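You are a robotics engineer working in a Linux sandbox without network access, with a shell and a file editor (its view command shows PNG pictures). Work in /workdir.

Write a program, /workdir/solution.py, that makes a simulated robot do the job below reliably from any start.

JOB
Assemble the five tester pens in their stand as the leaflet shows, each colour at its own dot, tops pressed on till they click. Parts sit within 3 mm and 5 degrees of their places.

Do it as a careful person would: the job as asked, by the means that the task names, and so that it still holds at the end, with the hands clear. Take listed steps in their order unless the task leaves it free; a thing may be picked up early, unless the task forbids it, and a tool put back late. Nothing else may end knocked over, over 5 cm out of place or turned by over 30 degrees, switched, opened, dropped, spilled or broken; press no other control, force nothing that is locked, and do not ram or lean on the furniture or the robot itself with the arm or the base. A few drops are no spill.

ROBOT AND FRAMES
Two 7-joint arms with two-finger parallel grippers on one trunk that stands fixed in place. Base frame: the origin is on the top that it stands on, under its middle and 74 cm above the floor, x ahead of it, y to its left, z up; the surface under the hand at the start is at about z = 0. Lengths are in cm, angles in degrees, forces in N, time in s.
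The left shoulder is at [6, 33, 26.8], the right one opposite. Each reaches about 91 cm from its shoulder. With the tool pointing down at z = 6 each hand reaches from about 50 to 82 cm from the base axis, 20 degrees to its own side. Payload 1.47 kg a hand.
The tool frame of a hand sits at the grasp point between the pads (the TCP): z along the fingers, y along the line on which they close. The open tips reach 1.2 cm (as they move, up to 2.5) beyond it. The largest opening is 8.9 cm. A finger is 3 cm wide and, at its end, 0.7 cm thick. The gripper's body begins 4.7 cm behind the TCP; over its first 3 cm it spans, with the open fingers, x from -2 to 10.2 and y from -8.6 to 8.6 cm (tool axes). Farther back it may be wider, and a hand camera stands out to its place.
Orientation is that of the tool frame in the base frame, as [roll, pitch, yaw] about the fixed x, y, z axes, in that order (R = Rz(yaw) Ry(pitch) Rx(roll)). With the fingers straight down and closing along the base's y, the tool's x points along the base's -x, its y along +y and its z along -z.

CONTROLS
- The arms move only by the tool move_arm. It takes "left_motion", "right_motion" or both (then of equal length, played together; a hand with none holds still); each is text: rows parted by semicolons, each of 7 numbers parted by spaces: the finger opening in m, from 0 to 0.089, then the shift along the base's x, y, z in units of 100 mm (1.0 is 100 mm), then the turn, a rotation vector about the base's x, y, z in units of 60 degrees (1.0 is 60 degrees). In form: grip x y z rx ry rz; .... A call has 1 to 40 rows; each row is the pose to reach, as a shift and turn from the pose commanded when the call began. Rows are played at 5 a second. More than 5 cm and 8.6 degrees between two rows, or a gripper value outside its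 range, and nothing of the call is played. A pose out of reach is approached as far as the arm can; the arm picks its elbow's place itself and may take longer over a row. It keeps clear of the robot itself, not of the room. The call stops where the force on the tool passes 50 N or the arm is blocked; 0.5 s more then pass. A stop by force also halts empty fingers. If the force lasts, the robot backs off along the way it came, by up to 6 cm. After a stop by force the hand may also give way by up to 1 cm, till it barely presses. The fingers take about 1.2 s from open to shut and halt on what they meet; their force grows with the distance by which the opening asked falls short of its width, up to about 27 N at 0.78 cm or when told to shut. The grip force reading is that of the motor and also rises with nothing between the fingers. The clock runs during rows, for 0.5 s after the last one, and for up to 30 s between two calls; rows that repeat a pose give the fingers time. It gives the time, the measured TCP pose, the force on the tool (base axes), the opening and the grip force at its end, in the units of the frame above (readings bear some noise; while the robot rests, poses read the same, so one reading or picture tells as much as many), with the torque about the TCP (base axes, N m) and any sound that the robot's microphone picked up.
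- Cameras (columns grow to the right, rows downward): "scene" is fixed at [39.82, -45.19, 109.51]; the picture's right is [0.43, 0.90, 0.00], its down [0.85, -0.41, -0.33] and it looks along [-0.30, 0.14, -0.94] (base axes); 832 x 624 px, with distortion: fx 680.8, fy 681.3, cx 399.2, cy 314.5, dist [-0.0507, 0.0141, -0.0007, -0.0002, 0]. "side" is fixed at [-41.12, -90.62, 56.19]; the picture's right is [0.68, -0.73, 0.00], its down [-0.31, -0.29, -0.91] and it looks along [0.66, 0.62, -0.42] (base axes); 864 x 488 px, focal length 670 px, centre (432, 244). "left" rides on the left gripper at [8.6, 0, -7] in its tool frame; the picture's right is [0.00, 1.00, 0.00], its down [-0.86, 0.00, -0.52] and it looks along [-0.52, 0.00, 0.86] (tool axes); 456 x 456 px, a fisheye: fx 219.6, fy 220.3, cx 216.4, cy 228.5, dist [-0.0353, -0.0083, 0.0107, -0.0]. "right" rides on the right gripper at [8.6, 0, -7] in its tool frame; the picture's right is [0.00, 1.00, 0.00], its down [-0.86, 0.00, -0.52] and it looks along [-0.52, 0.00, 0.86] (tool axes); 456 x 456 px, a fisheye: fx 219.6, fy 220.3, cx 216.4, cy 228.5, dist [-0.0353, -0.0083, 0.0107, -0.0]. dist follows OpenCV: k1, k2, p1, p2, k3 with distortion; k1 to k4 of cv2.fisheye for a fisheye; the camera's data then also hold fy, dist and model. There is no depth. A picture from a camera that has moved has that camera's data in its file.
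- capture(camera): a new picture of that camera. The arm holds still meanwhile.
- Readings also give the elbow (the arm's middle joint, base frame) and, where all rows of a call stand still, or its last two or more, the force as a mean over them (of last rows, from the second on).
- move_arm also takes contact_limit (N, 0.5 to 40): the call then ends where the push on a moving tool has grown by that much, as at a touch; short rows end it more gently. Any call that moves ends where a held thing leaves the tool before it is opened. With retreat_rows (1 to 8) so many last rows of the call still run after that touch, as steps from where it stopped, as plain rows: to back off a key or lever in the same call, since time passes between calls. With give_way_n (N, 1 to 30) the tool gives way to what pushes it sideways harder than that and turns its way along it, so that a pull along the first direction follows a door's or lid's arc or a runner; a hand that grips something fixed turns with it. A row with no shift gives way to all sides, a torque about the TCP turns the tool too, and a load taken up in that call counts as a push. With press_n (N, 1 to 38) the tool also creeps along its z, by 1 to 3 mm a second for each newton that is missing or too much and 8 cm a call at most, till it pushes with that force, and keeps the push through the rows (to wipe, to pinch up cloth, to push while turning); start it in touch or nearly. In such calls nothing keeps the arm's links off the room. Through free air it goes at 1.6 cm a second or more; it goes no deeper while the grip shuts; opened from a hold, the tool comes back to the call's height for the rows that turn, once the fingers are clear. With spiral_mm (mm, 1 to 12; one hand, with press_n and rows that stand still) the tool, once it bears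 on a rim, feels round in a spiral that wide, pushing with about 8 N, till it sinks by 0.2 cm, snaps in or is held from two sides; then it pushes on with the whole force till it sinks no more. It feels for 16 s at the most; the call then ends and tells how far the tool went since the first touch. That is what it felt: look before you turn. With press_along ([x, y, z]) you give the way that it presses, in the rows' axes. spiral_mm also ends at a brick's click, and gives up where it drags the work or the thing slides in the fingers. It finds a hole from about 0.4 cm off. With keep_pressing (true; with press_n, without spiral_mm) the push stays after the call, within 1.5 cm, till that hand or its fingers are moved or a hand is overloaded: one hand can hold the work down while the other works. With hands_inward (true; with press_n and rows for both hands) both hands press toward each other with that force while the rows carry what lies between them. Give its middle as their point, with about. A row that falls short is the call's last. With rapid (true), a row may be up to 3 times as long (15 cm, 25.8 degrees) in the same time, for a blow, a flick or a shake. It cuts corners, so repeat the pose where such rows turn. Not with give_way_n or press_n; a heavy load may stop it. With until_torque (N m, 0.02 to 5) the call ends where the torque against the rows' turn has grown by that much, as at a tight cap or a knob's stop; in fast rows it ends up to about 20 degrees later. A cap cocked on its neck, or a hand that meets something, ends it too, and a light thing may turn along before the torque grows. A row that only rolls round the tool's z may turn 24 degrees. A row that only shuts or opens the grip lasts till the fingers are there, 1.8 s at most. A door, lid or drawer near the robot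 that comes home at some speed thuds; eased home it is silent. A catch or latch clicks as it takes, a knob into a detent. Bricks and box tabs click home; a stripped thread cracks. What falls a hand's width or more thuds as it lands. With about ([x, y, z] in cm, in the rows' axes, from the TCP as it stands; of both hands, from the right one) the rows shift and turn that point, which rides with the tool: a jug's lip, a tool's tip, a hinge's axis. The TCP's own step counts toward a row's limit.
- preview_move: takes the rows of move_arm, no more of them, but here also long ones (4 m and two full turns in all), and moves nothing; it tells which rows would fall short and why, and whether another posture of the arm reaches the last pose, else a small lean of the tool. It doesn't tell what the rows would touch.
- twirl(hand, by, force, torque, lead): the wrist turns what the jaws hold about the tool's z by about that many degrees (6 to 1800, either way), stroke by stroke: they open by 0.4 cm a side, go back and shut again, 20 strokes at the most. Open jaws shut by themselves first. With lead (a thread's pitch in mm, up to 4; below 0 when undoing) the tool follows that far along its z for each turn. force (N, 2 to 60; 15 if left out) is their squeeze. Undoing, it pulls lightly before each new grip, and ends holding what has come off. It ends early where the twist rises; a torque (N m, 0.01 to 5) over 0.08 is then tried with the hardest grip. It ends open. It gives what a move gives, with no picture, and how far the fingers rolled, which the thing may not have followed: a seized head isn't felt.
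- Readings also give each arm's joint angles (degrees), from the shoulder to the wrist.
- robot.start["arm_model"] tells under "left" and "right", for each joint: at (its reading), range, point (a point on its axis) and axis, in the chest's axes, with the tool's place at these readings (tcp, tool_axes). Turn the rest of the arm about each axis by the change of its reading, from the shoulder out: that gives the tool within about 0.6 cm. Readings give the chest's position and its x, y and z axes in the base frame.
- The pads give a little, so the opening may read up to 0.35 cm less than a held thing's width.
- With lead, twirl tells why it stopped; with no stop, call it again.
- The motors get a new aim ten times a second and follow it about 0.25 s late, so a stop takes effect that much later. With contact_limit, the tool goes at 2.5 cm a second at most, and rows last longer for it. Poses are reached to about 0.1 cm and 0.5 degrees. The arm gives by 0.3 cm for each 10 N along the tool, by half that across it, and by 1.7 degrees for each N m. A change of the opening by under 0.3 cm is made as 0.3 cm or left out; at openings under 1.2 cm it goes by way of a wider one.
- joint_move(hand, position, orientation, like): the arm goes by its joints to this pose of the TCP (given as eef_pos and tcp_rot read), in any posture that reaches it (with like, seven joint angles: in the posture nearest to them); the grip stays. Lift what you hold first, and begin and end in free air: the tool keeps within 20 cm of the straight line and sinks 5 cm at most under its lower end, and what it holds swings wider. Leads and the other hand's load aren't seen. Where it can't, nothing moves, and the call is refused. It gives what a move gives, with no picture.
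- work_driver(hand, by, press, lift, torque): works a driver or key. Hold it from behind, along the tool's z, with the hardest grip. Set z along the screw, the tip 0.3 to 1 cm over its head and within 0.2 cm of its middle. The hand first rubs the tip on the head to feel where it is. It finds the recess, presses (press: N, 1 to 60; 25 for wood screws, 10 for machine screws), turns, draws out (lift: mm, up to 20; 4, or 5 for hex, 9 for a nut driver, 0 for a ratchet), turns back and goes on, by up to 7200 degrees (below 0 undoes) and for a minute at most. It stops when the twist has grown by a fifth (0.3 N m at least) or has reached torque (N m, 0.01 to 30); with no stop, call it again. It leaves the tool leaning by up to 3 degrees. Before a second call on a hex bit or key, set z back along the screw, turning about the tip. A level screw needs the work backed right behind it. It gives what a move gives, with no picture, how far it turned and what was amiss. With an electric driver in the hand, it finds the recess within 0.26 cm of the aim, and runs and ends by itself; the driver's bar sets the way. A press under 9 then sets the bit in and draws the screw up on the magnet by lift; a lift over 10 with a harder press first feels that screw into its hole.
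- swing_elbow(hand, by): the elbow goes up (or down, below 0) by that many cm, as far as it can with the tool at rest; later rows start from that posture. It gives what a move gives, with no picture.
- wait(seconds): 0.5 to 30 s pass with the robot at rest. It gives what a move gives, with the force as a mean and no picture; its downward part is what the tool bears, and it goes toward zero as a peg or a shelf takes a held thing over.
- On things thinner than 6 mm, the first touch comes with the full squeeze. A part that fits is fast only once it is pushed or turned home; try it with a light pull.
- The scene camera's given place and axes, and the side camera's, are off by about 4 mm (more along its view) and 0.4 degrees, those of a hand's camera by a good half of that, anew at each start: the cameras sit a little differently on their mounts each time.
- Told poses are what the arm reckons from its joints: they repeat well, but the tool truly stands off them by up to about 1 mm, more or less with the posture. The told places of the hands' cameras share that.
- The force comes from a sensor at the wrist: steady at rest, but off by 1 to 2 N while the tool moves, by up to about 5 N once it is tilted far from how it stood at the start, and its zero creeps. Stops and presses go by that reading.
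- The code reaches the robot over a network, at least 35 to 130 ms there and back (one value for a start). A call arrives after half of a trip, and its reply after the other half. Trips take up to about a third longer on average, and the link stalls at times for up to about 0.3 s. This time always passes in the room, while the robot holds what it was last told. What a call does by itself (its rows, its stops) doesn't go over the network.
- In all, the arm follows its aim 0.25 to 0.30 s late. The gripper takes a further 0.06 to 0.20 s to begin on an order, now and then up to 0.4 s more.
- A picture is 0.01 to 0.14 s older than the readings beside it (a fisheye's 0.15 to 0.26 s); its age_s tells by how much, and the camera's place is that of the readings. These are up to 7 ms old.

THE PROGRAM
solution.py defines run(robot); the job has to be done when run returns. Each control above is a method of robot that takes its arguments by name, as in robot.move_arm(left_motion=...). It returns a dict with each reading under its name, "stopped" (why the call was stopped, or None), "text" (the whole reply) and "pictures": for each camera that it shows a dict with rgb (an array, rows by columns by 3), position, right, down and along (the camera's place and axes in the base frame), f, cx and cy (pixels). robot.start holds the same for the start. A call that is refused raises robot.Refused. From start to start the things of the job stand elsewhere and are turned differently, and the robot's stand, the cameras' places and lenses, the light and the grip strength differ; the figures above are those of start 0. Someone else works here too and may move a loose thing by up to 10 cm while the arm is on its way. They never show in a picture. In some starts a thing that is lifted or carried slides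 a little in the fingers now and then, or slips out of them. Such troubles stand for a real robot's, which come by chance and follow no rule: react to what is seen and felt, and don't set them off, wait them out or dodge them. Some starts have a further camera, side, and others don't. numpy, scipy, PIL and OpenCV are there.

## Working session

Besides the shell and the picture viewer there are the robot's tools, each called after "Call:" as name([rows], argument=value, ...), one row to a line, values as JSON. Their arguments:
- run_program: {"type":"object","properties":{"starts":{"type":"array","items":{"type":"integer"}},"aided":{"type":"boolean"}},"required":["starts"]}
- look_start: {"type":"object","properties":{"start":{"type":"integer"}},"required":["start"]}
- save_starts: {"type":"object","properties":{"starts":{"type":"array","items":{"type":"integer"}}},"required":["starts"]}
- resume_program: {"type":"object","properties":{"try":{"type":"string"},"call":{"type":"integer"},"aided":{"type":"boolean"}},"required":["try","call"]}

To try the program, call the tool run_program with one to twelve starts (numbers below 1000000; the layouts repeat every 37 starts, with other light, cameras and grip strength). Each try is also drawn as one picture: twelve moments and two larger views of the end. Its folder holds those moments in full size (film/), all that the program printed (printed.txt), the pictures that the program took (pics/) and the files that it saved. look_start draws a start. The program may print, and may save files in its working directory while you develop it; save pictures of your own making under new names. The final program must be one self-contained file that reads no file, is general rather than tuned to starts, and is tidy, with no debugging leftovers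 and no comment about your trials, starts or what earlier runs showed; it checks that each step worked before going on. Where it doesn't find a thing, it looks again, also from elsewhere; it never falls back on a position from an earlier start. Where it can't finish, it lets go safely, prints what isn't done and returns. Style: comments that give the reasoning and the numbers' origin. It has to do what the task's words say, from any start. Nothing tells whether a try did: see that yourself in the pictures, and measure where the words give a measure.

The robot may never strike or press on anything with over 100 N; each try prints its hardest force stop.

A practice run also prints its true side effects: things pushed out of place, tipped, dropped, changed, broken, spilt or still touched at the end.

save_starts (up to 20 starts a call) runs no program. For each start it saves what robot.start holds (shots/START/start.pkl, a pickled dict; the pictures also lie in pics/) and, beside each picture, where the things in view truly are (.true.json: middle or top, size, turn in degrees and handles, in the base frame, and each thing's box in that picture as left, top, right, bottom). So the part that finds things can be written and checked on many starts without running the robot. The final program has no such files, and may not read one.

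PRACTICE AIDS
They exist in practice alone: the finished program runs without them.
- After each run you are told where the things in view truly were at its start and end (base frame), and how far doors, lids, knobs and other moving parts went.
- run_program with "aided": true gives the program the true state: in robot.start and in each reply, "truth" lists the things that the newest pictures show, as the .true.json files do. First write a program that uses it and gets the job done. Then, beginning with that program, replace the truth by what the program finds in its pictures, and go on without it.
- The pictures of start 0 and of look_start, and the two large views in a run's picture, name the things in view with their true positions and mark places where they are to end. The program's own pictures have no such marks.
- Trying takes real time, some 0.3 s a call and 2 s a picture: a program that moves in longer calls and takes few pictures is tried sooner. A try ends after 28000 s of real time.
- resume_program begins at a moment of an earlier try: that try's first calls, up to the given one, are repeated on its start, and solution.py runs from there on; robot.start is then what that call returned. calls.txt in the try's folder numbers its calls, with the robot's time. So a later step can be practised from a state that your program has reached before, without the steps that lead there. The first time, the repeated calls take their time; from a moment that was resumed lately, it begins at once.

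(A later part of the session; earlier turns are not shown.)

```bash
cd /workdir; cat src/00_head.py src/10_geometry.py src/20_body.py
```

```text
import collections
import functools
import itertools

import cv2
import numpy as np
from scipy import ndimage
from scipy.optimize import least_squares
from scipy.spatial.transform import Rotation
# ---------------------------------------------------------------- geometry

UP = np.array([0.0, 0.0, 1.0])


def unit(v):
    v = np.asarray(v, float)
    return v / np.maximum(np.linalg.norm(v, axis=-1, keepdims=True), 1e-12)


def turn(axis, degrees):
    return Rotation.from_rotvec(unit(axis) * np.radians(degrees)).as_matrix()


def heading(degrees):
    return np.stack(np.broadcast_arrays(np.cos(np.radians(degrees)), np.sin(np.radians(degrees)), 0.0), -1)


def bearing(v):
    return np.degrees(np.arctan2(v[1], v[0]))


def tool_axes(z, x):
    """The tool's orientation with the fingers along z and the camera's side toward x."""
    z = unit(z)
    x = unit(np.asarray(x, float) - z * np.dot(x, z))
    return np.column_stack([x, np.cross(z, x), z])


def angle_between(Ra, Rb):
    return np.degrees(Rotation.from_matrix(Ra @ Rb.T).magnitude())


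class Box:
    def __init__(self, centre, axes, size):
        self.centre, self.axes, self.half = np.asarray(centre, float), axes, np.asarray(size, float) / 2
        self.bound = np.linalg.norm(self.half)

    def distance(self, points):
        d = np.abs((points - self.centre) @ self.axes) - self.half
        outside = np.maximum(d, 0)
        return np.sqrt(np.einsum('...i,...i', outside, outside)) + np.minimum(d.max(-1), 0)

    def hides(self, points, eye):
        """Whether the box lies between the eye and each point."""
        start, ray = (eye - self.centre) @ self.axes, (points - eye) @ self.axes + 1e-9
        a, b = (-self.half - start) / ray, (self.half - start) / ray
        enters, leaves = np.minimum(a, b).max(-1), np.maximum(a, b).min(-1)
        return (enters < leaves) & (enters < 1) & (leaves > 0)


class Rod:
    """A cylinder with flat ends from a to b."""

    def __init__(self, a, b, radius):
        a, b = np.asarray(a, float), np.asarray(b, float)
        self.centre, self.axis, self.radius = (a + b) / 2, unit(b - a), radius
        self.half = np.linalg.norm(b - a) / 2
        self.bound = self.half + radius

    def distance(self, points):
        d = points - self.centre
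        s = d @ self.axis
        across = np.sqrt(np.maximum(np.einsum('...i,...i', d, d) - s * s, 0)) - self.radius
        along = np.abs(s) - self.half
        return np.hypot(np.maximum(across, 0), np.maximum(along, 0)) + np.minimum(np.maximum(across, along), 0)

    def hides(self, points, eye):
        axes = tool_axes(self.axis, eye - self.centre)
        return Box(self.centre, axes, 2 * np.array([self.radius, self.radius, self.half])).hides(points, eye)


class Place:
    """A level frame."""

    def __init__(self, origin, yaw):
        self.origin, self.yaw, self.axes = np.asarray(origin, float), yaw, turn(UP, yaw)

    def at(self, points):
        return self.origin + points @ self.axes.T

    def box(self, centre, size):
        return Box(self.at(centre), self.axes, size)

    def moved(self, change):
        return Place(self.origin + change[:3], self.yaw + change[3])

    def grid(self, half_x, half_y, pitch):
        x, y = (np.arange(-round(half / pitch), round(half / pitch) + 1) * pitch for half in (half_x, half_y))
        return self.at(np.stack(np.broadcast_arrays(x[:, None], y, 0), -1))


def ramp(x, low, high):
    return np.clip((x - low) / (high - low), 0, 1)


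def clearance(solids, points, radii):
    """The least gap between the solids and each set of balls (sets x balls x 3)."""
    gap = np.full(points.shape[:-1], 99.0)
    for solid in solids:
        gap = np.minimum(gap, solid.distance(points))
    return (gap - radii).min(-1)
# ---------------------------------------------------------------- the robot's body

# Balls that cover the right arm, fitted to its outline in the cameras; the left arm is its mirror image.
# Each row: link, place from the shoulder with all joints at zero, radius.
ARM_BALLS = np.array([
    (0, 0, 0, -24, 5.5), (0, 0, 0, -18, 4.8), (0, 0, 0, -12, 5.0),
    (1, 0, 0, -6, 5.2), (1, 0, -2.5, 0, 5.5), (1, 0, 3, 0, 5.5),
    (2, 0, 7.5, 0, 5.2), (2, 0, 7.5, 6, 4.8), (2, 0, 3.5, 12, 5.2), (2, 0, -2, 12, 5.2), (2, 0, 0, 17, 5.0),
    (3, 0, 0, 22, 5.0), (3, 5.25, 2.5, 29.3, 5.0), (3, 5.25, -2.5, 29.3, 5.0),
    (4, 5.25, -7, 29.3, 4.6), (4, 2, -7.5, 34, 4.2), (4, -2.5, -7, 38, 4.5), (4, -2.5, 0, 38, 4.8),
    (4, -2.5, 0, 44, 4.6),
    (5, -2.5, 0, 49, 4.6), (5, -2.5, -4, 54, 3.6), (5, -2.5, -7, 58.5, 3.2), (5, -2.5, -6.5, 63.55, 4.2),
    (6, -2.5, -1, 63.55, 4.4), (6, -2.5, 4, 63.55, 4.4), (6, -10.1, 0, 61, 4.5), (6, -10.1, 0, 67, 4.3),
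    (7, -10.1, 0, 72, 4.2)])
# The gripper's housing, its connector box, and the camera on its bracket (tool frame: x, y, z, radius).
PALM_BALLS = np.array([
    (0, 0, -6.7, 2.3), (0, 3.2, -6.7, 2.3), (0, -3.2, -6.7, 2.3), (0, 2.3, -10, 3.4), (0, -2.3, -10, 3.4),
    (0, 0, -13.5, 4.3), (-4.2, 1, -10, 2.3), (-4.2, -1, -10, 2.3), (6, 0, -11.3, 1.3), (9.3, 0, -8.2, 2.6)])
# One finger: x, distance outward from its pad, z from its tip, radius. It is 0.7 cm thick at the tip and
# 1.35 cm from 1.2 cm back. Bare points let the corners come within a millimetre of the work.
FINGER_POINTS = np.array(
    [(x, out, z, 0) for x in np.linspace(-1.5, 1.5, 7) for z, thick in ((0, 0.7), (-0.6, 0.85)) for out in (0, thick)]
    + [(x, out, z, 0) for x in np.linspace(-1.5, 1.5, 5) for out in (0, 1.35) for z in (-1.2, -2.1, -3.0, -3.9)])
KNUCKLE_BALLS = np.array([(0.5, 0.9, -5.0, 1.05), (-0.5, 0.9, -5.0, 1.05), (0, 2.6, -5.6, 1.2), (0, 3.9, -6.8, 1.4)])
FINGER_BALLS = np.array([(x, 0.55, z, 0.95) for x in (-0.8, 0.8) for z in (-0.7, -2.1, -3.5)])
# The camera mast between the arms, with the bracket at its foot and the head on top.
MAST = [Box([1, 0, 6.5], np.eye(3), [19, 11, 13]), Rod([0, 0, 10], [-20, 0, 75], 2.5),
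        Box([-14, 0, 78], np.eye(3), [16, 24, 14])]
# The room that the robot itself keeps free of its grippers around each arm's foot (from preview_move).
FEET = [Rod([6, y, -20], [6, y, top], radius) for y in (-33, 33) for top, radius in ((9.5, 8.0), (25, 7.2))]
CAMERA_PLACE = np.array([8.6, 0.0, -7.0])


def finger_reach(opening):
    """How far the tips stand beyond the TCP: they swing on 5.5 cm links, from 2.5 cm to 1.2 cm when open."""
    return np.sqrt(5.5 ** 2 - (opening / 2 - 0.9) ** 2) - 3.0


def both_fingers(shape, opening):
    """The points of both fingers in the tool frame, for one opening or for each of several."""
    one = shape + np.stack(np.broadcast_arrays(0, opening / 2, finger_reach(opening), 0), -1)[..., None, :]
    return np.concatenate([one, one * [1, -1, 1, 1]], -2)


def hand_balls(opening):
    return np.vstack([PALM_BALLS, both_fingers(np.vstack([KNUCKLE_BALLS, FINGER_BALLS]), opening)])


def placed(points, positions, orientations):
    """Points of the tool frame in the base frame, for each of several tool poses."""
    return points[..., :3] @ np.swapaxes(orientations, -1, -2) + positions[..., None, :]


class Arm:
    """Kinematics of one arm, for many postures at once (rows of seven joint angles)."""

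    def __init__(self, model, chest):
        R, t, points, axes = np.eye(3), np.zeros(3), [], []
        for axis, point, at in zip(model['axis'], model['point'], model['at']):
            points.append(R @ point + t)
            axes.append(R @ unit(axis))
            back = turn(axis, -at)
            R, t = R @ back, t + R @ (point - back @ point)
        self.points, self.axes = np.array(points) + chest, np.array(axes)
        self.tcp = R @ model['tcp'] + t + chest
        self.tool = Rotation.from_matrix(R @ np.transpose(model['tool_axes'])).as_matrix()
        self.low, self.high = np.transpose(model['range'])
        self.cross = np.array([np.cross(np.eye(3), axis) for axis in self.axes])
        self.mirror = np.sign(self.axes[0, 2])
        self.link = ARM_BALLS[:, 0].astype(int)
        self.balls = self.points[0] + ARM_BALLS[:, 1:4] * [1, self.mirror, 1]

    def frames(self, q):
        q = np.radians(np.atleast_2d(q))[..., None, None]
        steps = np.eye(3) + np.sin(q) * self.cross + (1 - np.cos(q)) * (self.cross @ self.cross)
        R, t = np.empty((len(q), 8, 3, 3)), np.zeros((len(q), 8, 3))
        R[:, 0] = np.eye(3)
        for i, point in enumerate(self.points):
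            R[:, i + 1] = R[:, i] @ steps[:, i]
            t[:, i + 1] = t[:, i] + R[:, i] @ point - R[:, i + 1] @ point
        return R, t

    def pose(self, q):
        R, t = self.frames(q)
        return R[:, 7] @ self.tcp + t[:, 7], R[:, 7] @ self.tool

    def jacobian(self, q):
        """Also the pose. A radian of turn is weighed as 20 cm, the length of the hand."""
        R, t = self.frames(q)
        position = R[:, 7] @ self.tcp + t[:, 7]
        axes = np.einsum('nkij,kj->nki', R[:, :7], self.axes)
        points = np.einsum('nkij,kj->nki', R[:, :7], self.points) + t[:, :7]
        J = np.concatenate([np.cross(axes, position[:, None] - points), 20 * axes], 2)
        return J, position, R[:, 7] @ self.tool

    def solve(self, positions, orientations, q, steps=30):
        """Damped least squares from the postures q. Gives the postures and which of them reach their pose."""
        q = np.array(np.atleast_2d(q), float)
        for _ in range(steps):
            J, position, R = self.jacobian(q)
            twist = Rotation.from_matrix(orientations @ np.swapaxes(R, 1, 2)).as_rotvec()
            error = np.hstack([positions - position, 20 * twist])
            if np.abs(error).max() < 0.01:
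                break
            step = np.degrees(J @ np.linalg.solve(np.swapaxes(J, 1, 2) @ J + np.eye(6), error[..., None]))[..., 0]
            step *= np.minimum(1, 25 / np.maximum(np.abs(step).max(1), 1e-9))[:, None]
            q = np.clip(q + step, self.low, self.high)
        return q, np.linalg.norm(error, axis=1) < 0.06

    def slack(self, q):
        """Degrees left to the nearest joint limit."""
        return np.minimum(q - self.low, self.high - q).min(-1)

    def agility(self, q):
        """The least speed of the tool per joint speed (cm a radian); it goes to zero at a singular posture."""
        J = self.jacobian(q)[0]
        return np.sqrt(np.maximum(np.linalg.eigvalsh(np.swapaxes(J, 1, 2) @ J)[:, 0], 0))

    def body(self, q, on_tool):
        """Centres and radii of the arm's balls, followed by those that ride on the tool."""
        R, t = self.frames(q)
        arm = np.einsum('nkij,kj->nki', R[:, self.link], self.balls) + t[:, self.link]
        tool = placed(on_tool, R[:, 7] @ self.tcp + t[:, 7], R[:, 7] @ self.tool)
        return np.concatenate([arm, tool], 1), np.concatenate([ARM_BALLS[:, 4], on_tool[:, 3]])

    def own_gap(self, centres, radii):
        """The least gap between links of this arm that can fold against each other, beyond what the robot itself
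        insists on: 0.7 cm at the hand and 2.2 cm at the forearm."""
        link = np.concatenate([self.link, np.full(len(radii) - len(self.link), 8)])
        i, j = np.nonzero((link[:, None] <= 2) & (link >= 5) | (link[:, None] <= 4) & (link == 8))
        least = radii[i] + radii[j] + np.where(link[j] == 8, 0.7, 2.2)
        return (np.linalg.norm(centres[:, i] - centres[:, j], axis=-1) - least).min(-1)
```

```bash
cd /workdir; cat src/30_motion.py src/40_parts.py src/45_kit.py
```

```text
# ---------------------------------------------------------------- moving

class Trouble(Exception):
    """A step did not work out; the caller may look again and retry."""


class Balls:
    def __init__(self, centres, radii):
        self.centres, self.radii = centres, radii

    def distance(self, points):
        squared = (np.einsum('...i,...i', points, points)[..., None] - 2 * points @ self.centres.T
                   + np.einsum('ki,ki->k', self.centres, self.centres))
        return (np.sqrt(np.maximum(squared, 0)) - self.radii).min(-1)


def apart(a, b):
    """How far postures differ, in degrees weighed by how much of the arm each joint moves."""
    return np.linalg.norm((a - b) * [1.5, 1.5, 1, 1.2, 0.6, 0.6, 0.4], axis=-1)


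def passable(a, b, fit):
    return fit(np.linspace(a, b, int(apart(a, b) / 2) + 3)[1:-1]).all()


def join_postures(start, goal, fit, random):
    """A chain of postures with only fit ones between them, or None. Two trees grow from the ends in turn, toward
    each other and toward chance postures ever farther from the straight way."""
    trees = [[start]], [[goal]]
    for growth in range(160):
        tree, other = trees[growth % 2], trees[1 - growth % 2]
        noise = random.normal(0, min(15 + 2 * growth, 90), (12, 7)) * random.uniform(0.2, 1, (12, 1))
        chance = start + random.uniform(-0.3, 1.3, (12, 1)).clip(0, 1) * (goal - start) + noise
        aims = np.vstack([chain[-1] for chain in other[-6:]] + [chance])
        tips = np.array([chain[-1] for chain in tree])
        nearest = apart(aims[:, None], tips).argmin(1)
        shares = np.minimum(np.arange(2, 50, 2) / (apart(aims, tips[nearest])[:, None] + 1e-9), 1)
        ways = tips[nearest, None] + shares[..., None] * (aims - tips[nearest])[:, None]
        clear = np.cumprod(fit(ways.reshape(-1, 7)).reshape(shares.shape), 1).sum(1)
        for k, met in enumerate(other[-6:]):
            if clear[k] == shares.shape[1] and shares[k, -1] == 1:
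                return (tree[nearest[k]] + met[::-1])[::1 - growth % 2 * 2]
        tree += [tree[nearest[k]] + [ways[k, clear[k] - 2]] for k in np.nonzero(clear > 2)[0][::-1]]
    return None


def shortened(chain, fit, random):
    """Cuts the chain's corners wherever that is clear, and then leaves out the postures that aren't needed."""
    for _ in range(40):
        i, j = np.sort(random.integers(1, len(chain), 2))
        a, b = (chain[k] + random.random() * (chain[k - 1] - chain[k]) for k in (i, j))
        if i < j and passable(a, b, fit):
            chain = chain[:i] + [a, b] + chain[j:]
    kept = [0]
    while kept[-1] < len(chain) - 1:
        kept.append(next(k for k in range(len(chain) - 1, 0, -1)
                         if k == kept[-1] + 1 or passable(chain[kept[-1]], chain[k], fit)))
    return [chain[k] for k in kept]


class Hand:
    """One arm with its gripper and camera. `readings` is shared by both hands; `held` is the part in the fingers,
    in the tool frame."""

    # Resting posture: drawn back over its own foot with the hand 65 cm up, above the other arm's work.
    REST = np.array([15.0, -45.0, 0.0, 105.0, 0.0, 40.0, 0.0])

    def __init__(self, robot, side, readings):
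        self.robot, self.side, self.readings = robot, side, readings
        self.arm = Arm(robot.start['arm_model'][side], np.array(robot.start['chest position']))
        self.opening = min(readings[side + '_width'], 8.9)
        self.held, self.grip, self.other = None, 0, None
        self.mount, self.white = np.zeros(6), np.ones(3)
        self.random, self.heard = np.random.default_rng(0), ''

    position = property(lambda self: np.array(self.readings[self.side + '_eef_pos']))
    R = property(lambda self: Rotation.from_euler('xyz', self.readings[self.side + '_tcp_rot'], True).as_matrix())
    q = property(lambda self: np.array(self.readings[self.side + '_joint angles']))
    width = property(lambda self: self.readings[self.side + '_width'])
    parked = property(lambda self: np.abs(self.q - self.REST).max() < 12)
    load = property(lambda self: self.held.in_room(self.position, self.R))

    def shape(self):
        """Balls that cover the gripper and what it carries."""
        return np.vstack([hand_balls(max(self.opening, self.width))] + ([self.held.balls()] if self.held else []))

    def as_solid(self, q):
        centres, radii = self.arm.body(q, hand_balls(self.opening))
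        return Balls(centres[0], radii)

    def gaps(self, q, on_tool, solids, other_q=None):
        """The least gap to the things around, the mast, the other arm and itself, for each posture. The robot
        halts some way off its own body, so those gaps count as less."""
        centres, radii = self.arm.body(q, on_tool)
        other = self.other.as_solid(self.other.q if other_q is None else other_q)
        free = np.count_nonzero(self.arm.link <= 1)
        around, body = (clearance(these, centres[:, free:], radii[free:]) for these in (solids, MAST + [other]))
        return np.min([around, body - 1.5, self.arm.own_gap(centres, radii)], 0)

    def shift(self, shift, twist=np.zeros(3), step=2.5, rest=1, **options):
        """Goes straight by `shift` in rows of `step` cm (6 degrees at most) and stands for `rest` rows."""
        count = int(np.clip(np.ceil(max(np.linalg.norm(shift) / step, np.linalg.norm(twist) / 6)), 1, 40 - rest))
        shares = np.minimum(np.arange(1, count + rest + 1) / count, 1)
        rows = '; '.join(' '.join('%.5f' % v for v in [self.opening / 100, *(shift * s / 10), *(twist * s / 60)])
                         for s in shares)
        reply = self.robot.move_arm(**{self.side + '_motion': rows}, **options)
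        self.readings.update(reply)
        self.heard += ' '.join(line for line in reply['text'].splitlines() if line.startswith('heard'))
        return reply

    def reach(self, position, R, **options):
        """A straight move through free air, which has to arrive."""
        twist = Rotation.from_matrix(R @ self.R.T).as_rotvec(degrees=True)
        reply = self.shift(position - self.position, twist * (np.linalg.norm(twist) > 0.3), **options)
        if reply['stopped'] or np.linalg.norm(self.position - position) > 0.5 or angle_between(self.R, R) > 2.5:
            raise Trouble('the %s hand was stopped short' % self.side)

    def aim(self, point, target):
        """Brings a point of the tool frame to the target. Joint friction leaves each move about 0.05 cm off,
        so smaller errors are not worth a further move."""
        for _ in range(3):
            error = target - self.position - self.R @ point
            if np.linalg.norm(error[:2]) < 0.06 and abs(error[2]) < 0.15:
                break
            self.shift(error * (1 if np.linalg.norm(error) > 0.2 else 0.8), step=1.5)

    def set_opening(self, opening):
        if abs(opening - self.opening) > 0.05:
            self.opening = opening
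            self.shift(np.zeros(3), rest=3)

    def look(self):
        """A picture is up to 0.26 s old, so the arm first has to stand still."""
        self.robot.wait(seconds=0.5)
        picture = self.robot.capture(camera=self.side)['pictures'][self.side]
        return View(picture, gripper_outline(self.position, self.R, self.width), self.mount, self.white)

    def route(self, goal, solids, detour):
        """Postures from here to the goal whose straight joint moves keep 2.2 cm clear, or less near an end that is
        itself closer. They go round singular postures, where the robot refuses joint moves, and straighten the wrist
        only high above everything, as the robot may then swing into another posture than the one asked."""
        ends, shape = np.array([self.q, goal]), self.shape()
        gaps, agility = self.gaps(ends, shape, solids) - 0.3, min(3.5, 0.85 * self.arm.agility(ends).min())
        bend = min(18, 0.85 * np.abs(ends[:, 5]).min())

        def fit(q):
            need, (x, _, z) = np.minimum(2.2, (gaps + 0.02 * apart(q[:, None], ends)).min(1)), self.arm.pose(q)[0].T
            return ((self.gaps(q, shape, solids) > need) & (self.arm.agility(q) > agility) & (self.arm.slack(q) > -0.5)
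                    & (x > -15) & ((z > 32) | (np.abs(q[:, 5]) > bend)))

        if not detour and passable(*ends, fit):
            return list(ends)
        chain = join_postures(*ends, fit, self.random)
        if chain is None:
            raise Trouble('no free way for the %s arm' % self.side)
        return chain if detour else shortened(chain, fit, self.random)

    def travel(self, goal, solids):
        """Moves by the joints along a planned route, in legs so short that the arm takes them straight.
        Where a leg is refused or ends in another posture, a new route with shorter legs is planned from there."""
        for attempt, longest in enumerate((45, 25, 15, 15, 45)):
            nodes = self.route(goal, solids, detour=attempt > 1)
            legs = [a + share * (b - a) for a, b in zip(nodes, nodes[1:]) for share in np.linspace(
                0, 1, 1 + int(np.ceil(np.abs((b - a) * [1, 1, 1, 1, 0.8, 0.8, 0.5]).max() / longest - 0.01)))[1:]]
            if all(self.joint_step(q) for q in legs):
                return
        raise Trouble('the %s arm did not arrive' % self.side)

    def joint_step(self, q):
        position, R = (v[0] for v in self.arm.pose(q))
        try:
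            reply = self.robot.joint_move(hand=self.side, position=position.tolist(), like=q.tolist(),
                                          orientation=Rotation.from_matrix(R).as_euler('xyz', True).tolist())
        except self.robot.Refused:
            return False
        self.readings.update(reply)
        if reply['stopped']:
            raise Trouble('the %s arm was stopped on its way' % self.side)
        return np.abs(self.q - q).max() < 20

    def postures(self, stations, R, on_tool, solids, seeds):
        """Postures for several tool poses, each to be taken through its stations (poses x stations x 3).

        Gives for each pose and seed the posture at the first station and a cost (inf where it won't do).
        Room to the joint limits matters: near one the controller throws the elbow about to get further.
        A wrist bent backward is slow to get into and out of.
        """
        arm, count = self.arm, len(R)
        stations, R = np.repeat(stations, seeds, 0), np.repeat(R, seeds, 0)
        wrist = stations[:, -1] - 25 * R[:, :, 2] - arm.points[0]
        toward = arm.mirror * np.degrees(np.arctan2(wrist[:, 1], wrist[:, 0]))
        q = self.random.normal([0, -10, 0, 125, 0, 60, 0], [30, 20, 0, 15, 60, 35, 110], (len(R), 7))
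        q[:, 2] = -q[:, 0]
        q[:, 0] += toward
        q[::seeds] = self.q
        q, cost = np.clip(q, arm.low + 10, arm.high - 10), np.zeros(len(R))
        live = np.arange(len(R))
        for k in range(stations.shape[1] - 1, -1, -1):
            last = k == stations.shape[1] - 1
            found, reached = arm.solve(stations[live, k], R[live], q[live], 30 if last else 8)
            good = reached & (arm.slack(found) > 4) & (last | (np.abs(found - q[live]).max(1) < 35))
            live, found = live[good], found[good]
            if not len(live):
                break
            gap, agility = self.gaps(found, on_tool, solids, self.REST), arm.agility(found)
            strain = (np.maximum(0, 1 - arm.slack(found) / 25) ** 2 * 3 + np.maximum(0, 1 - gap / 5) ** 2 * 3
                      + np.maximum(0, 1 - agility / 8) ** 2 * 3 + np.maximum(0, np.abs(found[:, 1]) - 60) / 60
                      + 0.7 * (found[:, 5] < 0))
            q[live], cost[live] = found, np.maximum(cost[live], strain)
            live = live[(gap > 0.8) & (agility > 3)]
            if not len(live):
                break
        result = np.full(len(R), np.inf)
        result[live] = cost[live]
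        return q.reshape(count, seeds, 7), result.reshape(count, seeds)
# ---------------------------------------------------------------- the parts

COLOURS = ('black', 'blue', 'red', 'green', 'orange')
# Each part as cylinders (from, to, radius) along its axis, counted from the end that points down in the pen.
# The last one is white or clear, the others have the pen's colour. All sizes are measured in rectified pictures.
SHAPES = {'barrel': ((0, 1.0, 0.35), (1.0, 2.0, 0.48), (2.0, 5.7, 0.62), (5.7, 11.8, 0.58)),
          'refill': ((0.6, 9.0, 0.23), (9.0, 10.5, 0.3)),
          'top': ((0, 0.8, 0.4), (0.8, 2.8, 0.65), (2.8, 3.6, 0.43))}


class Part:
    def __init__(self, kind, colour, tip, axis):
        self.kind, self.colour, self.tip, self.axis = kind, colour, np.asarray(tip, float), unit(axis)
        self.length, self.radius = SHAPES[kind][-1][1], max(r for _, _, r in SHAPES[kind])

    key = property(lambda self: (self.kind, self.colour))
    name = property(lambda self: '%s %s' % (self.colour, self.kind))
    centre = property(lambda self: self.at(self.length / 2))
    upright = property(lambda self: self.axis[2] > 0.9)

    def at(self, along):
        return self.tip + np.multiply.outer(along, self.axis)

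    def placed(self, tip, axis):
        return Part(self.kind, self.colour, tip, axis)

    def in_tool(self, position, R):
        return self.placed((self.tip - position) @ R, self.axis @ R)

    def in_room(self, position, R):
        return self.placed(position + R @ self.tip, R @ self.axis)

    def moved(self, change, pivot, axes=np.eye(3)):
        """Shifted, and turned about the pivot, by six figures (cm and degrees) in the given axes."""
        R = Rotation.from_rotvec(axes @ change[3:], degrees=True).as_matrix()
        return self.placed(pivot + R @ (self.tip - pivot) + axes @ change[:3], R @ self.axis)

    def solids(self):
        return [Rod(self.at(a), self.at(b), r) for a, b, r in SHAPES[self.kind]]

    def outline(self):
        """Points round a lying part as it is seen from above, counted from its middle."""
        aside = unit(np.cross(UP, self.axis))
        return np.array([self.at(s) + k * r * aside for a, b, r in SHAPES[self.kind] for s in np.linspace(a, b, 5)
                         for k in (-1, 1)]) - self.centre

    def balls(self):
        along = np.linspace(0.3, self.length - 0.3, int(self.length) + 2)
        return np.column_stack([self.at(along), np.full(len(along), self.radius + 0.1)])
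# ---------------------------------------------------------------- the kit

# The stand, from the middle of its top: five holes and, 2.8 cm beside them, five coloured dots.
ROW = np.arange(2, -3, -1) * 4.2
HOLES, DOTS = (np.array([(x, y, 0) for y in ROW]) for x in (0.8, -2.0))
DISCS, DISC_RADIUS = np.vstack([HOLES, DOTS]), 0.67
STAND = np.array([7.0, 23.0, 5.0])
# The board, from the middle of its top, with the wooden pieces on it (middle, size): the tops' rack, the refills'
# block and the barrels' two rails.
BOARD = np.array([18.0, 77.0, 0.9])
WOOD = (((-4.25, -26, 0.8), (3.5, 21, 1.6)), ((3.75, -26, 2.1), (3.5, 21, 4.2)),
        ((-3.0, 26, 0.8), (1.2, 21, 1.6)), ((3.5, 26, 0.8), (1.2, 21, 1.6)))
# Where the middle one of five parts is kept on the board: its tip and its axis.
KEPT = {'barrel': ((-5.8, 26, 1.8), (1, 0, 0)), 'refill': ((3.75, -26, 0.4), UP), 'top': ((-4.25, -26, 0.8), UP)}
# Height over the stand's top of each fitted part's tip, and of the rim that it goes through.
SEAT = {'barrel': -4.4, 'refill': -4.3, 'top': 6.6}
RIM = {'barrel': 0.0, 'refill': 7.4, 'top': 7.4}


class Surroundings:
    """What may stand around the free zones: nothing steeper than 2 in 1, nor higher than the leaflet (27 cm)."""

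    def __init__(self, *zones):
        self.zones = [Rod([6, y, -200], [6, y, 200], 16) for y in (-33, 33)] + list(zones)

    def outside(self, points):
        return np.min([zone.distance(points) for zone in self.zones], 0)

    def distance(self, points):
        return np.maximum(points[..., 2] - 27, (points[..., 2] - 2 * self.outside(points)) / np.sqrt(5))

    def admit(self, point):
        """Where a part is seen lying in the open, there is room for the fingers too."""
        if self.outside(point) > -3:
            self.zones.append(Rod(point - 200 * UP, point + 200 * UP, 4))


def wall(direction, distance):
    """Everything beyond that distance along a level direction."""
    return Box(np.multiply(direction, distance + 100), tool_axes(UP, direction), [200, 600, 600])


def room_around(board):
    """The arms stay low only over the board and toward the robot, as the leaflet stands 1.5 cm behind it and other
    work beside it. They also keep from the wall behind the table and from the doorway beyond its left end."""
    x, y, _ = board.origin
    return [Surroundings(board.box([-39.7, 0, 0], [100, 99, 400])), wall([1, 0, 0], x + 36), wall([0, 1, 0], 62),
            Box([x + 46, y + 111, 0], np.eye(3), [100, 100, 400])]


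class Kit:
    """Where the board and the stand are. `order` names the colour of each dot."""

    def __init__(self, board, stand, order):
        self.board, self.stand, self.order = board, stand, order

    table = property(lambda self: Box((self.board.origin[2] - BOARD[2] - 5) * UP, np.eye(3), [400, 400, 10]))
    plate = property(lambda self: self.board.box(-BOARD[2] / 2 * UP, BOARD))
    holder = property(lambda self: self.stand.box(-STAND[2] / 2 * UP, STAND))
    wood = property(lambda self: [self.board.box(*piece) for piece in WOOD])
    walls = property(lambda self: [self.holder] + self.wood)
    solids = property(lambda self: [self.table, self.plate] + self.walls)

    def hole(self, colour):
        return self.stand.at(HOLES[self.order.index(colour)])

    def fitted(self, kind, colour):
        return Part(kind, colour, self.hole(colour) + SEAT[kind] * UP, UP)

    def slots(self, kind, colour):
        tip, axis = KEPT[kind]
        return [Part(kind, colour, self.board.at(np.add(tip, [0, y, 0])), self.board.axes @ axis) for y in ROW]

    def spots(self):
        """Flat places to lay a part on: on the table at the board's ends and on the robot's side, and between the
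        emptied rails."""
        spots = self.board.at(np.array([(x, y, 0) for x in (-3, 5) for y in (-42.5, 42.5)]
                                       + [(-13.5, y, 0) for y in range(-32, 33, 16)] + [(0.25, 22, 0), (0.25, 30, 0)]))
        return spots[clearance(FEET + MAST, spots[:, None], 0) > 8]

    def floor(self, points):
        """The height of what a lying part rests on at these points; on the rails that is their notches."""
        height = np.full(points.shape[:-1], self.board.origin[2] - BOARD[2])
        for box, notch in zip([self.plate] + self.walls, (0, 0, 0, 0, 0.4, 0.4)):
            over = (np.abs((points - box.centre) @ box.axes) < box.half)[..., :2].all(-1)
            height = np.where(over, np.maximum(height, box.centre[2] + box.half[2] - notch), height)
        return height

    def lying(self, kind, colour, middle, yaw):
        """The part as it comes to rest there: at the slope that brings its middle lowest."""
        part = Part(kind, colour, middle, heading(yaw))
        along, radius = np.array([(s, r) for a, b, r in SHAPES[kind] for s in np.linspace(a + 0.15, b - 0.15, 7)]).T
        along -= part.length / 2
        slopes = np.radians(np.arange(-30, 31))[:, None]
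        # A step too high to lean on is a wall, and the part's end only seems to be over it.
        floor, level = self.floor(part.at(along)), self.floor(part.tip)
        floor[floor > level + 0.3 * part.length] = level
        heights = (floor + radius * np.cos(slopes) - along * np.sin(slopes)).max(1)
        best = np.argmin(heights + 0.02 * np.abs(slopes[:, 0]))
        axis = part.axis * np.cos(slopes[best]) + UP * np.sin(slopes[best])
        return part.placed([*middle[:2], heights[best]] - axis * part.length / 2, axis)
```

```bash
cd /workdir; cat src/50_holds.py; cat src/90_run.py; cat dbg.py
```

```text
# ---------------------------------------------------------------- ways to hold a part

# Holds with the pads on the part's sides, from which it can be fitted. The fingers lean from square to its axis
# (0 degrees) toward its upper end (90); their leading corner lies `along` the axis and `depth` past it. A lying
# part has to be stood up, and a lean near 45 shares that quarter turn between taking and fitting.
# Each row: lean, along, depth, cost (how much less sure it is than the best).
SQUARE = {('barrel', False): ((40, 6.9, 1.1, 0), (35, 6.5, 1.0, 0.1), (30, 7.3, 1.0, 0.1), (40, 11.3, 1.2, 0.5),
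                              (40, 7.0, 0.48, 2), (25, 7.4, 0.48, 2), (10, 7.7, 0.48, 2)),
          ('barrel', True): ((90, 9.6, 1.5, 0), (70, 10.0, 1.1, 0.5), (50, 10.6, 1.1, 1)),
          ('refill', False): ((30, 10.2, 0.22, 0), (15, 10.4, 0.22, 0), (0, 11.5, 0.22, 0)),
          ('refill', True): ((90, 9.1, 1.5, 0), (70, 9.5, 1.0, 0.7), (50, 9.9, 0.9, 1.5)),
          ('top', False): ((30, 2.5, 0.55, 0), (38, 2.3, 0.55, 0.2), (45, 2.3, 0.55, 0.5), (22, 2.8, 0.55, 0.2),
                           (0, 3.9, 0.55, 0.3)),
          ('top', True): ((90, 1.4, 1.5, 0), (75, 1.9, 1.1, 0.5), (60, 2.4, 1.1, 1))}
# Gaps below the first figure rule a pose out; the second covers what seeing and moving are commonly off by.
LEAST_GAP, GOOD_GAP = 0.12, 0.4
# Among lying parts the fingers come down to 0.1 cm over the floor. Leaning ones need less room there.
FLOOR_GAP = 0.1
LEANS = np.outer((1, -1), (0.1, 10, 18, 25, 32, 40)).ravel()


class Hold:
    """A tool pose at a part, with the opening to come with and the one at which the fingers should meet it.
    Holds of one `style` have the part in the same place in the hand."""

    def __init__(self, part, position, R, opening, width, cost, style=None):
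        self.part, self.position, self.R = part, position, R
        self.opening, self.width, self.cost, self.style = opening, width, cost, style

    held = property(lambda self: self.part.in_tool(self.position, self.R))

    def following(self, part):
        """The same hold on the part as it is seen to lie now."""
        swing = turn(UP, bearing(part.axis) - bearing(self.part.axis))
        position = part.centre + swing @ (self.position - self.part.centre)
        return Hold(part, position, swing @ self.R, self.opening, self.width, self.cost, self.style)

    def resembles(self, other):
        """Within 1.5 cm and 25 degrees."""
        return np.linalg.norm(self.position - other.position) < 1.5 and np.sum(self.R * other.R) > 2.81


def square_holds(part):
    width = 2 * part.radius
    if part.upright:
        normals = [unit(np.cross(part.axis, heading(a))) for a in range(0, 360, 15)]
    else:
        normals = [unit(UP - part.axis * part.axis[2])]
    holds = []
    for (lean, along, depth, cost), flip in itertools.product(SQUARE[part.kind, part.upright], (1, -1)):
        c, s = np.cos(np.radians(lean)), np.sin(np.radians(lean))
        for normal in normals:
            R = tool_axes(-c * normal - s * part.axis, flip * (c * part.axis - s * normal))
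            position = part.at(along) - depth * normal - R @ [1.5 * flip, 0, finger_reach(width)]
            holds.append(Hold(part, position, R, width + 1.0, width, cost, (lean, along, flip)))
    return holds


def on_corner(corner, yaw, lean, opening):
    """Tool poses with the fingers' low corners about these points, leaning by `lean` toward the heading `yaw`.
    A negative lean does the same with the hand turned half round."""
    side = np.where(np.signbit(lean), -1, 1)[:, None]
    c, s = np.cos(np.radians(lean))[:, None], np.abs(np.sin(np.radians(lean)))[:, None]
    z, x = -c * UP - s * heading(yaw), side * (c * heading(yaw) - s * UP)
    return corner - 1.5 * side * x - finger_reach(opening)[:, None] * z, np.stack([x, np.cross(z, x), z], -1)


def on_pad(along, lean, height):
    """How far inside a leaning pad's edges a point lies, at this height over its low corner and this far along
    the way it leans."""
    lean = np.radians(np.abs(lean))
    return np.minimum(along + np.minimum(height / np.tan(lean), 3 * np.cos(lean)), height * np.tan(lean) - along)


def loose_holds(part):
    """Holds that are only good for lifting a lying part out of a corner. The fingers may close at any slant to
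    its axis: it then turns between the pads until they meet its sides, or it is held from end to end."""
    yaw, lean, middle = (v.ravel() for v in np.meshgrid(np.arange(0, 360, 5), LEANS, np.arange(-3, 1, 0.1)))
    along, across = heading(yaw) @ part.outline().T + middle[:, None], heading(yaw + 90) @ part.outline().T
    slant = np.degrees(np.arcsin(np.abs(heading(yaw + 90) @ part.axis).clip(0, 1)))
    depth = part.radius - FLOOR_GAP
    inside, centred = on_pad(along, lean[:, None], depth), on_pad(middle, lean, depth)
    # Its middle should meet the pads, the more so the more it has to turn. At a steep slant both far corners must too.
    corners = np.minimum(*(np.where(v > v.max(1, keepdims=True) - 0.12, inside, -1).max(1) for v in (across, -across)))
    margin = np.where(slant > 40, np.minimum(corners, centred), centred + 0.5 - slant / 45)
    passed = on_pad(along, lean[:, None], 2 * depth) > -0.3
    low, high = np.where(passed, across, 0).min(1), np.where(passed, across, 0).max(1)
    width = np.where(slant > 70, high - low, 2 * part.radius)
    corner = part.centre + heading(yaw + 90) * (low + high)[:, None] / 2 - heading(yaw) * middle[:, None] - depth * UP
    position, R = on_corner(corner, yaw, lean, width)
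    cost = np.abs(lean) / 40 + np.minimum(slant / 45, 0.3 + (90 - slant) / 30) + 3 * np.maximum(0, 0.9 - margin)
    return [Hold(part, position[k], R[k], high[k] - low[k] + 0.7, width[k], cost[k], (yaw[k] // 30, lean[k]))
            for k in np.nonzero(margin > 0.3)[0]]


def pad_pushes(point, way, depth):
    """Tool poses that push along the way with one finger's pad, whose low corner is `depth` under the point.
    The other finger goes ahead: beyond what is pushed or, with the hand tilted back, over it."""
    holds = []
    for (opening, tilt), side in itertools.product(((8.5, 14), (5.0, 24), (8.5, 0), (5.5, 0), (5.5, -20)), (90, -90)):
        lean, middle = (v.ravel() for v in np.meshgrid(LEANS, np.arange(-3, 1, 0.15)))
        yaw, lifted = np.full(len(lean), bearing(way) + side), turn(np.cross(way, UP), tilt)
        position, R = on_corner(unit(way) * opening / 2, yaw, lean, np.full(len(lean), opening))
        corner = point - heading(yaw) * middle[:, None] + (0.7 * np.sin(np.radians(max(tilt, 0))) - depth) * UP
        margin = on_pad(middle, lean, depth)
        cost = np.abs(lean) / 40 + abs(tilt) / 30 + 2 * np.maximum(0, 1.2 - margin)
        holds += [Hold(None, corner[k] + lifted @ position[k], lifted @ R[k], opening, opening, cost[k],
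                       (opening, tilt, side, lean[k])) for k in np.nonzero(margin > 0.2)[0]]
    return holds


def gripper_gaps(positions, R, openings, widths, solids):
    """The least gap from the gripper to the solids, as it comes down from above and closes, for each pose."""
    finger = np.vstack([FINGER_POINTS, KNUCKLE_BALLS])
    tips = finger[finger[:, 2] == 0]
    palm = PALM_BALLS + [0, 0, 0, 0.4]
    gaps, live = np.full(len(R), 9.0), np.arange(len(R))
    for shape, opening, rise in ((tips, openings, 0), (tips, widths, 0), (palm, None, 0), (finger, openings, 0),
                                 (finger, widths, 0), (finger, openings, 1.5), (finger, openings, 4), (palm, None, 4)):
        if not len(live):
            break
        balls = shape if opening is None else both_fingers(shape, opening[live])
        points = placed(balls, positions[live] + rise * UP, R[live])
        middle = points.mean((0, 1))
        span = np.linalg.norm(points - middle, axis=-1).max() + balls[..., 3].max()
        near = [solid for solid in solids if solid.distance(middle) < span + 1]
        gaps[live] = np.minimum(gaps[live], clearance(near, points, balls[..., 3]))
        live = live[gaps[live] > LEAST_GAP]
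    return gaps


def clear_holds(holds, solids, shifts=(0,)):
    """Those of the holds that keep clear of the solids at each of the shifts, the narrow ones at a higher cost,
    best first."""
    if not holds:
        return []
    positions, *rest = (np.array([getattr(hold, name) for hold in holds])
                        for name in ('position', 'R', 'opening', 'width'))
    gaps = np.min([gripper_gaps(positions + shift, *rest, solids + FEET) for shift in shifts], 0)
    for hold, gap in zip(holds, gaps):
        hold.cost += 8 * max(0, GOOD_GAP - gap) + 0.5 * max(0, 1 - gap)
    return sorted((hold for hold, gap in zip(holds, gaps) if gap > LEAST_GAP), key=lambda hold: hold.cost)


def by_style(holds):
    styles = {}
    for hold in holds:
        styles.setdefault(hold.style, []).append(hold)
    return list(styles.values())


def standing_holds(held, tip, width):
    """Tool poses that stand the held part (tool frame) upright with its tip there, one for each 6 degrees."""
    part = held.placed(tip, UP)
    own = tool_axes(held.axis, [0, 1, 0])
    turns = [tool_axes(UP, heading(a)) @ own.T for a in range(0, 360, 6)]
    return [Hold(part, tip - R @ held.tip, R, width + 0.8, width, 0) for R in turns]


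def lying_holds(held, R, kit, spot, width):
    """Tool poses that lay the held part flat on the spot, tilted as by R, one for each 15 degrees."""
    holds = []
    for turned in (turn(UP, a) @ R for a in range(0, 360, 15)):
        part = kit.lying(*held.key, spot, bearing(turned @ held.axis))
        if abs(part.axis[2]) < 0.05:
            holds.append(Hold(part, part.centre - turned @ held.centre, turned, width + 1.0, width, 0))
    return holds
def run(robot):
    job = Job(robot)
    for stage in (job.work, job.leave):
        try:
            stage()
        except (Trouble, robot.Refused) as trouble:
            print('Stopped:', trouble)
    missing = ['%s %s' % key[::-1] for key in PARTS if key not in job.confirmed]
    print('Not known to sit right: ' + ', '.join(missing) if missing else 'All five pens are assembled.')
import pickle,time,traceback,inspect
np.set_printoptions(precision=2,suppress=True,linewidth=170)
class Spy:
    def __init__(s,r): s.r=r; s.start=r.start; s.Refused=r.Refused; s.log=[]; s.n=0; s.truth={}; s.v=False; s.last=None; s.all=[]
    def __getattr__(s,name):
        def f(**k):
            s.n+=1
            try: L=getattr(s.r,name)(**k)
            except s.r.Refused as e:
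                h=[h for h in JOB.hands if h.side==k.get('hand')]
                s.all.append('#%d REFUSED %s %s'%(s.n,np.round(k.get('like',0)),e));print('  #%d'%s.n,'REFUSED',k.get('hand'),'' if h else str(e)[:150]);raise
            if name=='capture': s.truth={t['name'].replace('pen ','').replace('bare ',''):t for t in L.get('truth',[])}
            elif name!='wait':
                h=k.get('hand') or ('left' if 'left_motion' in k else 'right')
                ex=[l for l in L['text'].split('\n') if not l.startswith(('left_','right_','chest','time','head','left joints','right joints'))]
                s.last=' '.join(map(str,['  #%d'%s.n,name[:4],h[0],L[h+'_eef_pos'],'F',L[h+'_force'],'w',L[h+'_width'],[e[:110] for e in ex]]))
                s.all.append(s.last+' '+inspect.stack()[2].function+' '+inspect.stack()[3].function+' '+str(L[h+'_joint angles']))
                if name=='joint_move' and np.abs(np.array(L[h+'_joint angles'])-k['like']).max()>25: print('  #%d other posture'%s.n,np.round(k['like']),np.round(L[h+'_joint angles']))
                if s.v or [l for l in ex if l!='heard: snap' and 'changed by as much' not in l]: print(s.last)
            return L
        return f
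def wrap(cls,name,after=None,before=None):
    old=getattr(cls,name)
    def f(self,*a,**k):
        if before: before(self,*a,**k)
        r=old(self,*a,**k)
        if after: after(self,r,*a,**k)
        return r
    setattr(cls,name,f)
def off(part):
    t=SPY.truth.get(part.name)
    return '?' if t is None else '%s tilt %d'%(np.array(t['centre'])-part.centre,t['tilt'])
def on_look(hand,view):
    tag=inspect.stack()[2].function
    SPY.log.append(dict(n=SPY.n,tag=tag,side=hand.side,picture=view.picture,position=hand.position,R=hand.R,width=hand.width,mount=hand.mount,white=hand.white,truth=SPY.truth,held=hand.held and (hand.held.key,hand.held.tip,hand.held.axis),
       parts={k:(p.tip,p.axis) for k,p in JOB.parts.items()},cur=CUR[0],order=JOB.kit and JOB.kit.order,kit=JOB.kit and (JOB.kit.board.origin.copy(),JOB.kit.board.yaw,JOB.kit.stand.origin.copy(),JOB.kit.stand.yaw)))
    if hand.held:
        t=SPY.truth.get(hand.held.name)
        if t:
            e=(np.array(t['centre'])-hand.load.centre)@hand.R
            if np.linalg.norm(e)>.33 or abs(t['tilt']-np.degrees(np.arccos(abs(hand.load.axis[2]))))>3 and abs(t['tilt']-90)>6: print('  #%d'%SPY.n,'HELD off',hand.held.name,e,'tilt',t['tilt'])
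    for k in JOB.fitted:
        p=JOB.parts[k];t=SPY.truth.get(p.name)
        if t and k[0]=='top' and not JOB.doubtful:
            bad=t['tilt']>1 or np.linalg.norm(np.array(t['centre'])-p.centre)>.33
            if bad!=(k in BAD): BAD.symmetric_difference_update([k]);print('  #%d'%SPY.n,'LEANS' if bad else 'straight',p.name,off(p))
CUR=[None];BAD=set();BEFORE={}
def on_take(job,o,**k):
    p=o.hold.part;CUR[0]=p.key;t=SPY.truth.get(p.name)
    if p.kind!='barrel' and not p.upright and (p.kind!='top' or o.effort>9 or t and np.linalg.norm(t['centre']-p.centre)>.3): print('#%d'%SPY.n,'take',*p.key,o.hand.side[0],np.array(o.hold.style),'c%.1f/%.0f'%(o.hold.cost,o.effort),'op %.1f'%o.hold.opening,off(p))
def on_glance(j,r,hand,p):
    t=SPY.truth.get(p.name)
    if r is None or t and np.linalg.norm(t['centre']-r.centre)>.3: print('  #%d GLANCE'%SPY.n,p.name,r and r.centre-p.centre,off(r or p))
def on_update(j,r,views,keys):
    for k in keys:
        a,b=BEFORE.get(k),j.parts.get(k)
        if a and b is None: print('  #%d LOST'%SPY.n,*k)
        elif a and len(BEFORE)>5 and SPY.truth.get(b.name) and np.linalg.norm(SPY.truth[b.name]['centre']-b.centre)>.35: print('  #%d WRONG'%SPY.n,*k,off(b))
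def on_off(j,r,k,views):
    t=SPY.truth.get('%s %s'%k[::-1]);tr=t and np.array(t['centre'])-j.kit.fitted(*k).centre
    if (r is None or abs(r[2])>.3 or np.linalg.norm(r[:2])>.15) if k[0]=='top' else (r is not None and r[2]>.8 or len(views)<3): print('  #%d seat'%SPY.n,*k,len(views),r,'true',tr)
def on_advance(j,todo):
    dump(j,todo[0][0])
    if todo[0][0]=='top' or sum(j.setbacks.values())>=1: dump(j,str(SPY.n))
def hooks():
    wrap(Hand,'look',on_look);wrap(Job,'take',before=on_take);wrap(Job,'glance',on_glance)
    wrap(Job,'feel',lambda j,r,*a:FEEL.append('%.2f%s'%(r[0],'*' if r[1] else '')))
    wrap(Job,'insert',lambda j,r,*a:len(FEEL)>1 and print('  #%d feel'%SPY.n,CUR[0],*FEEL),lambda *a:FEEL.clear())
    wrap(Job,'press',lambda j,r,h,k,*a:k in j.clicked or print('  #%d NO SNAP'%SPY.n,CUR[0],*FEEL))
    wrap(Job,'survey',lambda j,r:len(j.parts)<15 and print('#%d'%SPY.n,'survey misses',[k for k in PARTS if k not in j.parts]))
    #wrap(Job,'find_stand_again',lambda j,r,*a:j.doubtful and print('  STAND',j.kit.stand.origin,'%.1f'%j.kit.stand.yaw,'board',j.kit.board.origin,'%.1f'%j.kit.board.yaw))
    wrap(Job,'off_seat',on_off)
    wrap(Job,'straighten',before=lambda j,k:k[0]=='top' and print('  #%d straighten'%SPY.n,*k))
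    for n in ('search','push_home'): wrap(Job,n,before=lambda j,k,n=n:print('  #%d'%SPY.n,n,*k))
    wrap(Job,'update',on_update,lambda j,*a:(BEFORE.clear(),BEFORE.update(j.parts)))
    wrap(Job,'advance',before=on_advance)
    wrap(Job,'push',lambda j,r,o,way,f:print('#%d'%SPY.n,'push',o.hand.side[0],np.array(o.hold.style),way[:2],'f',f,'c%.1f'%o.cost,'gone %.1f'%r))
    wrap(Job,'recover',before=lambda j:print(SPY.last[:90]))
    wrap(Job,'review',lambda j,r:print('  #%d review'%SPY.n,'stand',j.kit.stand.origin,'%.1f'%j.kit.stand.yaw,'board',j.kit.board.origin,'%.1f'%j.kit.board.yaw))
DUMPED=set()
def dump(j,tag):
    if tag in DUMPED: return
    DUMPED.add(tag)
    k=j.kit
    pickle.dump(dict(n=SPY.n,laid=j.laid_out,room=(j.room[0].zones[2].centre+39.7*j.room[0].zones[2].axes[:,0],bearing(j.room[0].zones[2].axes[:,0])),board=(k.board.origin,k.board.yaw),stand=(k.stand.origin,k.stand.yaw),order=k.order,parts={a:(p.tip,p.axis) for a,p in j.parts.items()},fitted=j.fitted,confirmed=j.confirmed,clicked=j.clicked,upright=j.upright,unsure=j.unsure,slid=j.slides,home=j.board_home,sob=(j.stand_on_board.origin,j.stand_on_board.yaw),doubtful=j.doubtful,last_seen=j.last_seen,
      hands=[(h.mount,h.white,h.opening) for h in j.hands],start={a:SPY.start[a] for a in ('arm_model','chest position')}),open('state_%s.pkl'%tag,'wb'))
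def restore(robot,path):
    global SPY,JOB
    d=pickle.load(open(path,'rb'));SPY=Spy(robot);SPY.n=d['n'];SPY.start=dict(robot.start,**d['start']);hooks();j=JOB=Job(SPY)
    j.kit=Kit(Place(*d['board']),Place(*d['stand']),d['order']);j.room=room_around(Place(*d.get('room',d['board'])));j.laid_out=d.get('laid',set());j.parts={a:Part(*a,*v) for a,v in d['parts'].items()};j.fitted=d['fitted'];j.upright=d['upright'];j.confirmed=d.get('confirmed',{k for k in j.fitted if k[0]!='top'});j.clicked=d.get('clicked',set(j.fitted));j.unsure=d.get('unsure',set(j.parts)-j.fitted);j.slides=int(d.get('slid',0));j.board_home=d.get('home',d['board'][0]);j.stand_on_board=Place(*d.get('sob',d['stand']));j.doubtful=d.get('doubtful',False);j.last_seen=d.get('last_seen',{})
    for h,(m,w,o) in zip(j.hands,d['hands']): h.mount,h.white,h.opening=m,w,o
    return j
def finish(f):
    try: f()
    except Exception: print(traceback.format_exc()[-900:])
    try: JOB.leave()
    except Exception: print(traceback.format_exc()[-500:])
    print('END missing',[k for k in PARTS if k not in JOB.confirmed],'n',SPY.n,'cpu %d'%time.process_time())
    pickle.dump(SPY.log,open('log.pkl','wb'));open('all.txt','w').write('\n'.join(SPY.all))
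FEEL=[]
def run(robot):
    global SPY,JOB
    SPY=Spy(robot);hooks();JOB=Job(SPY)
    finish(JOB.work)
```

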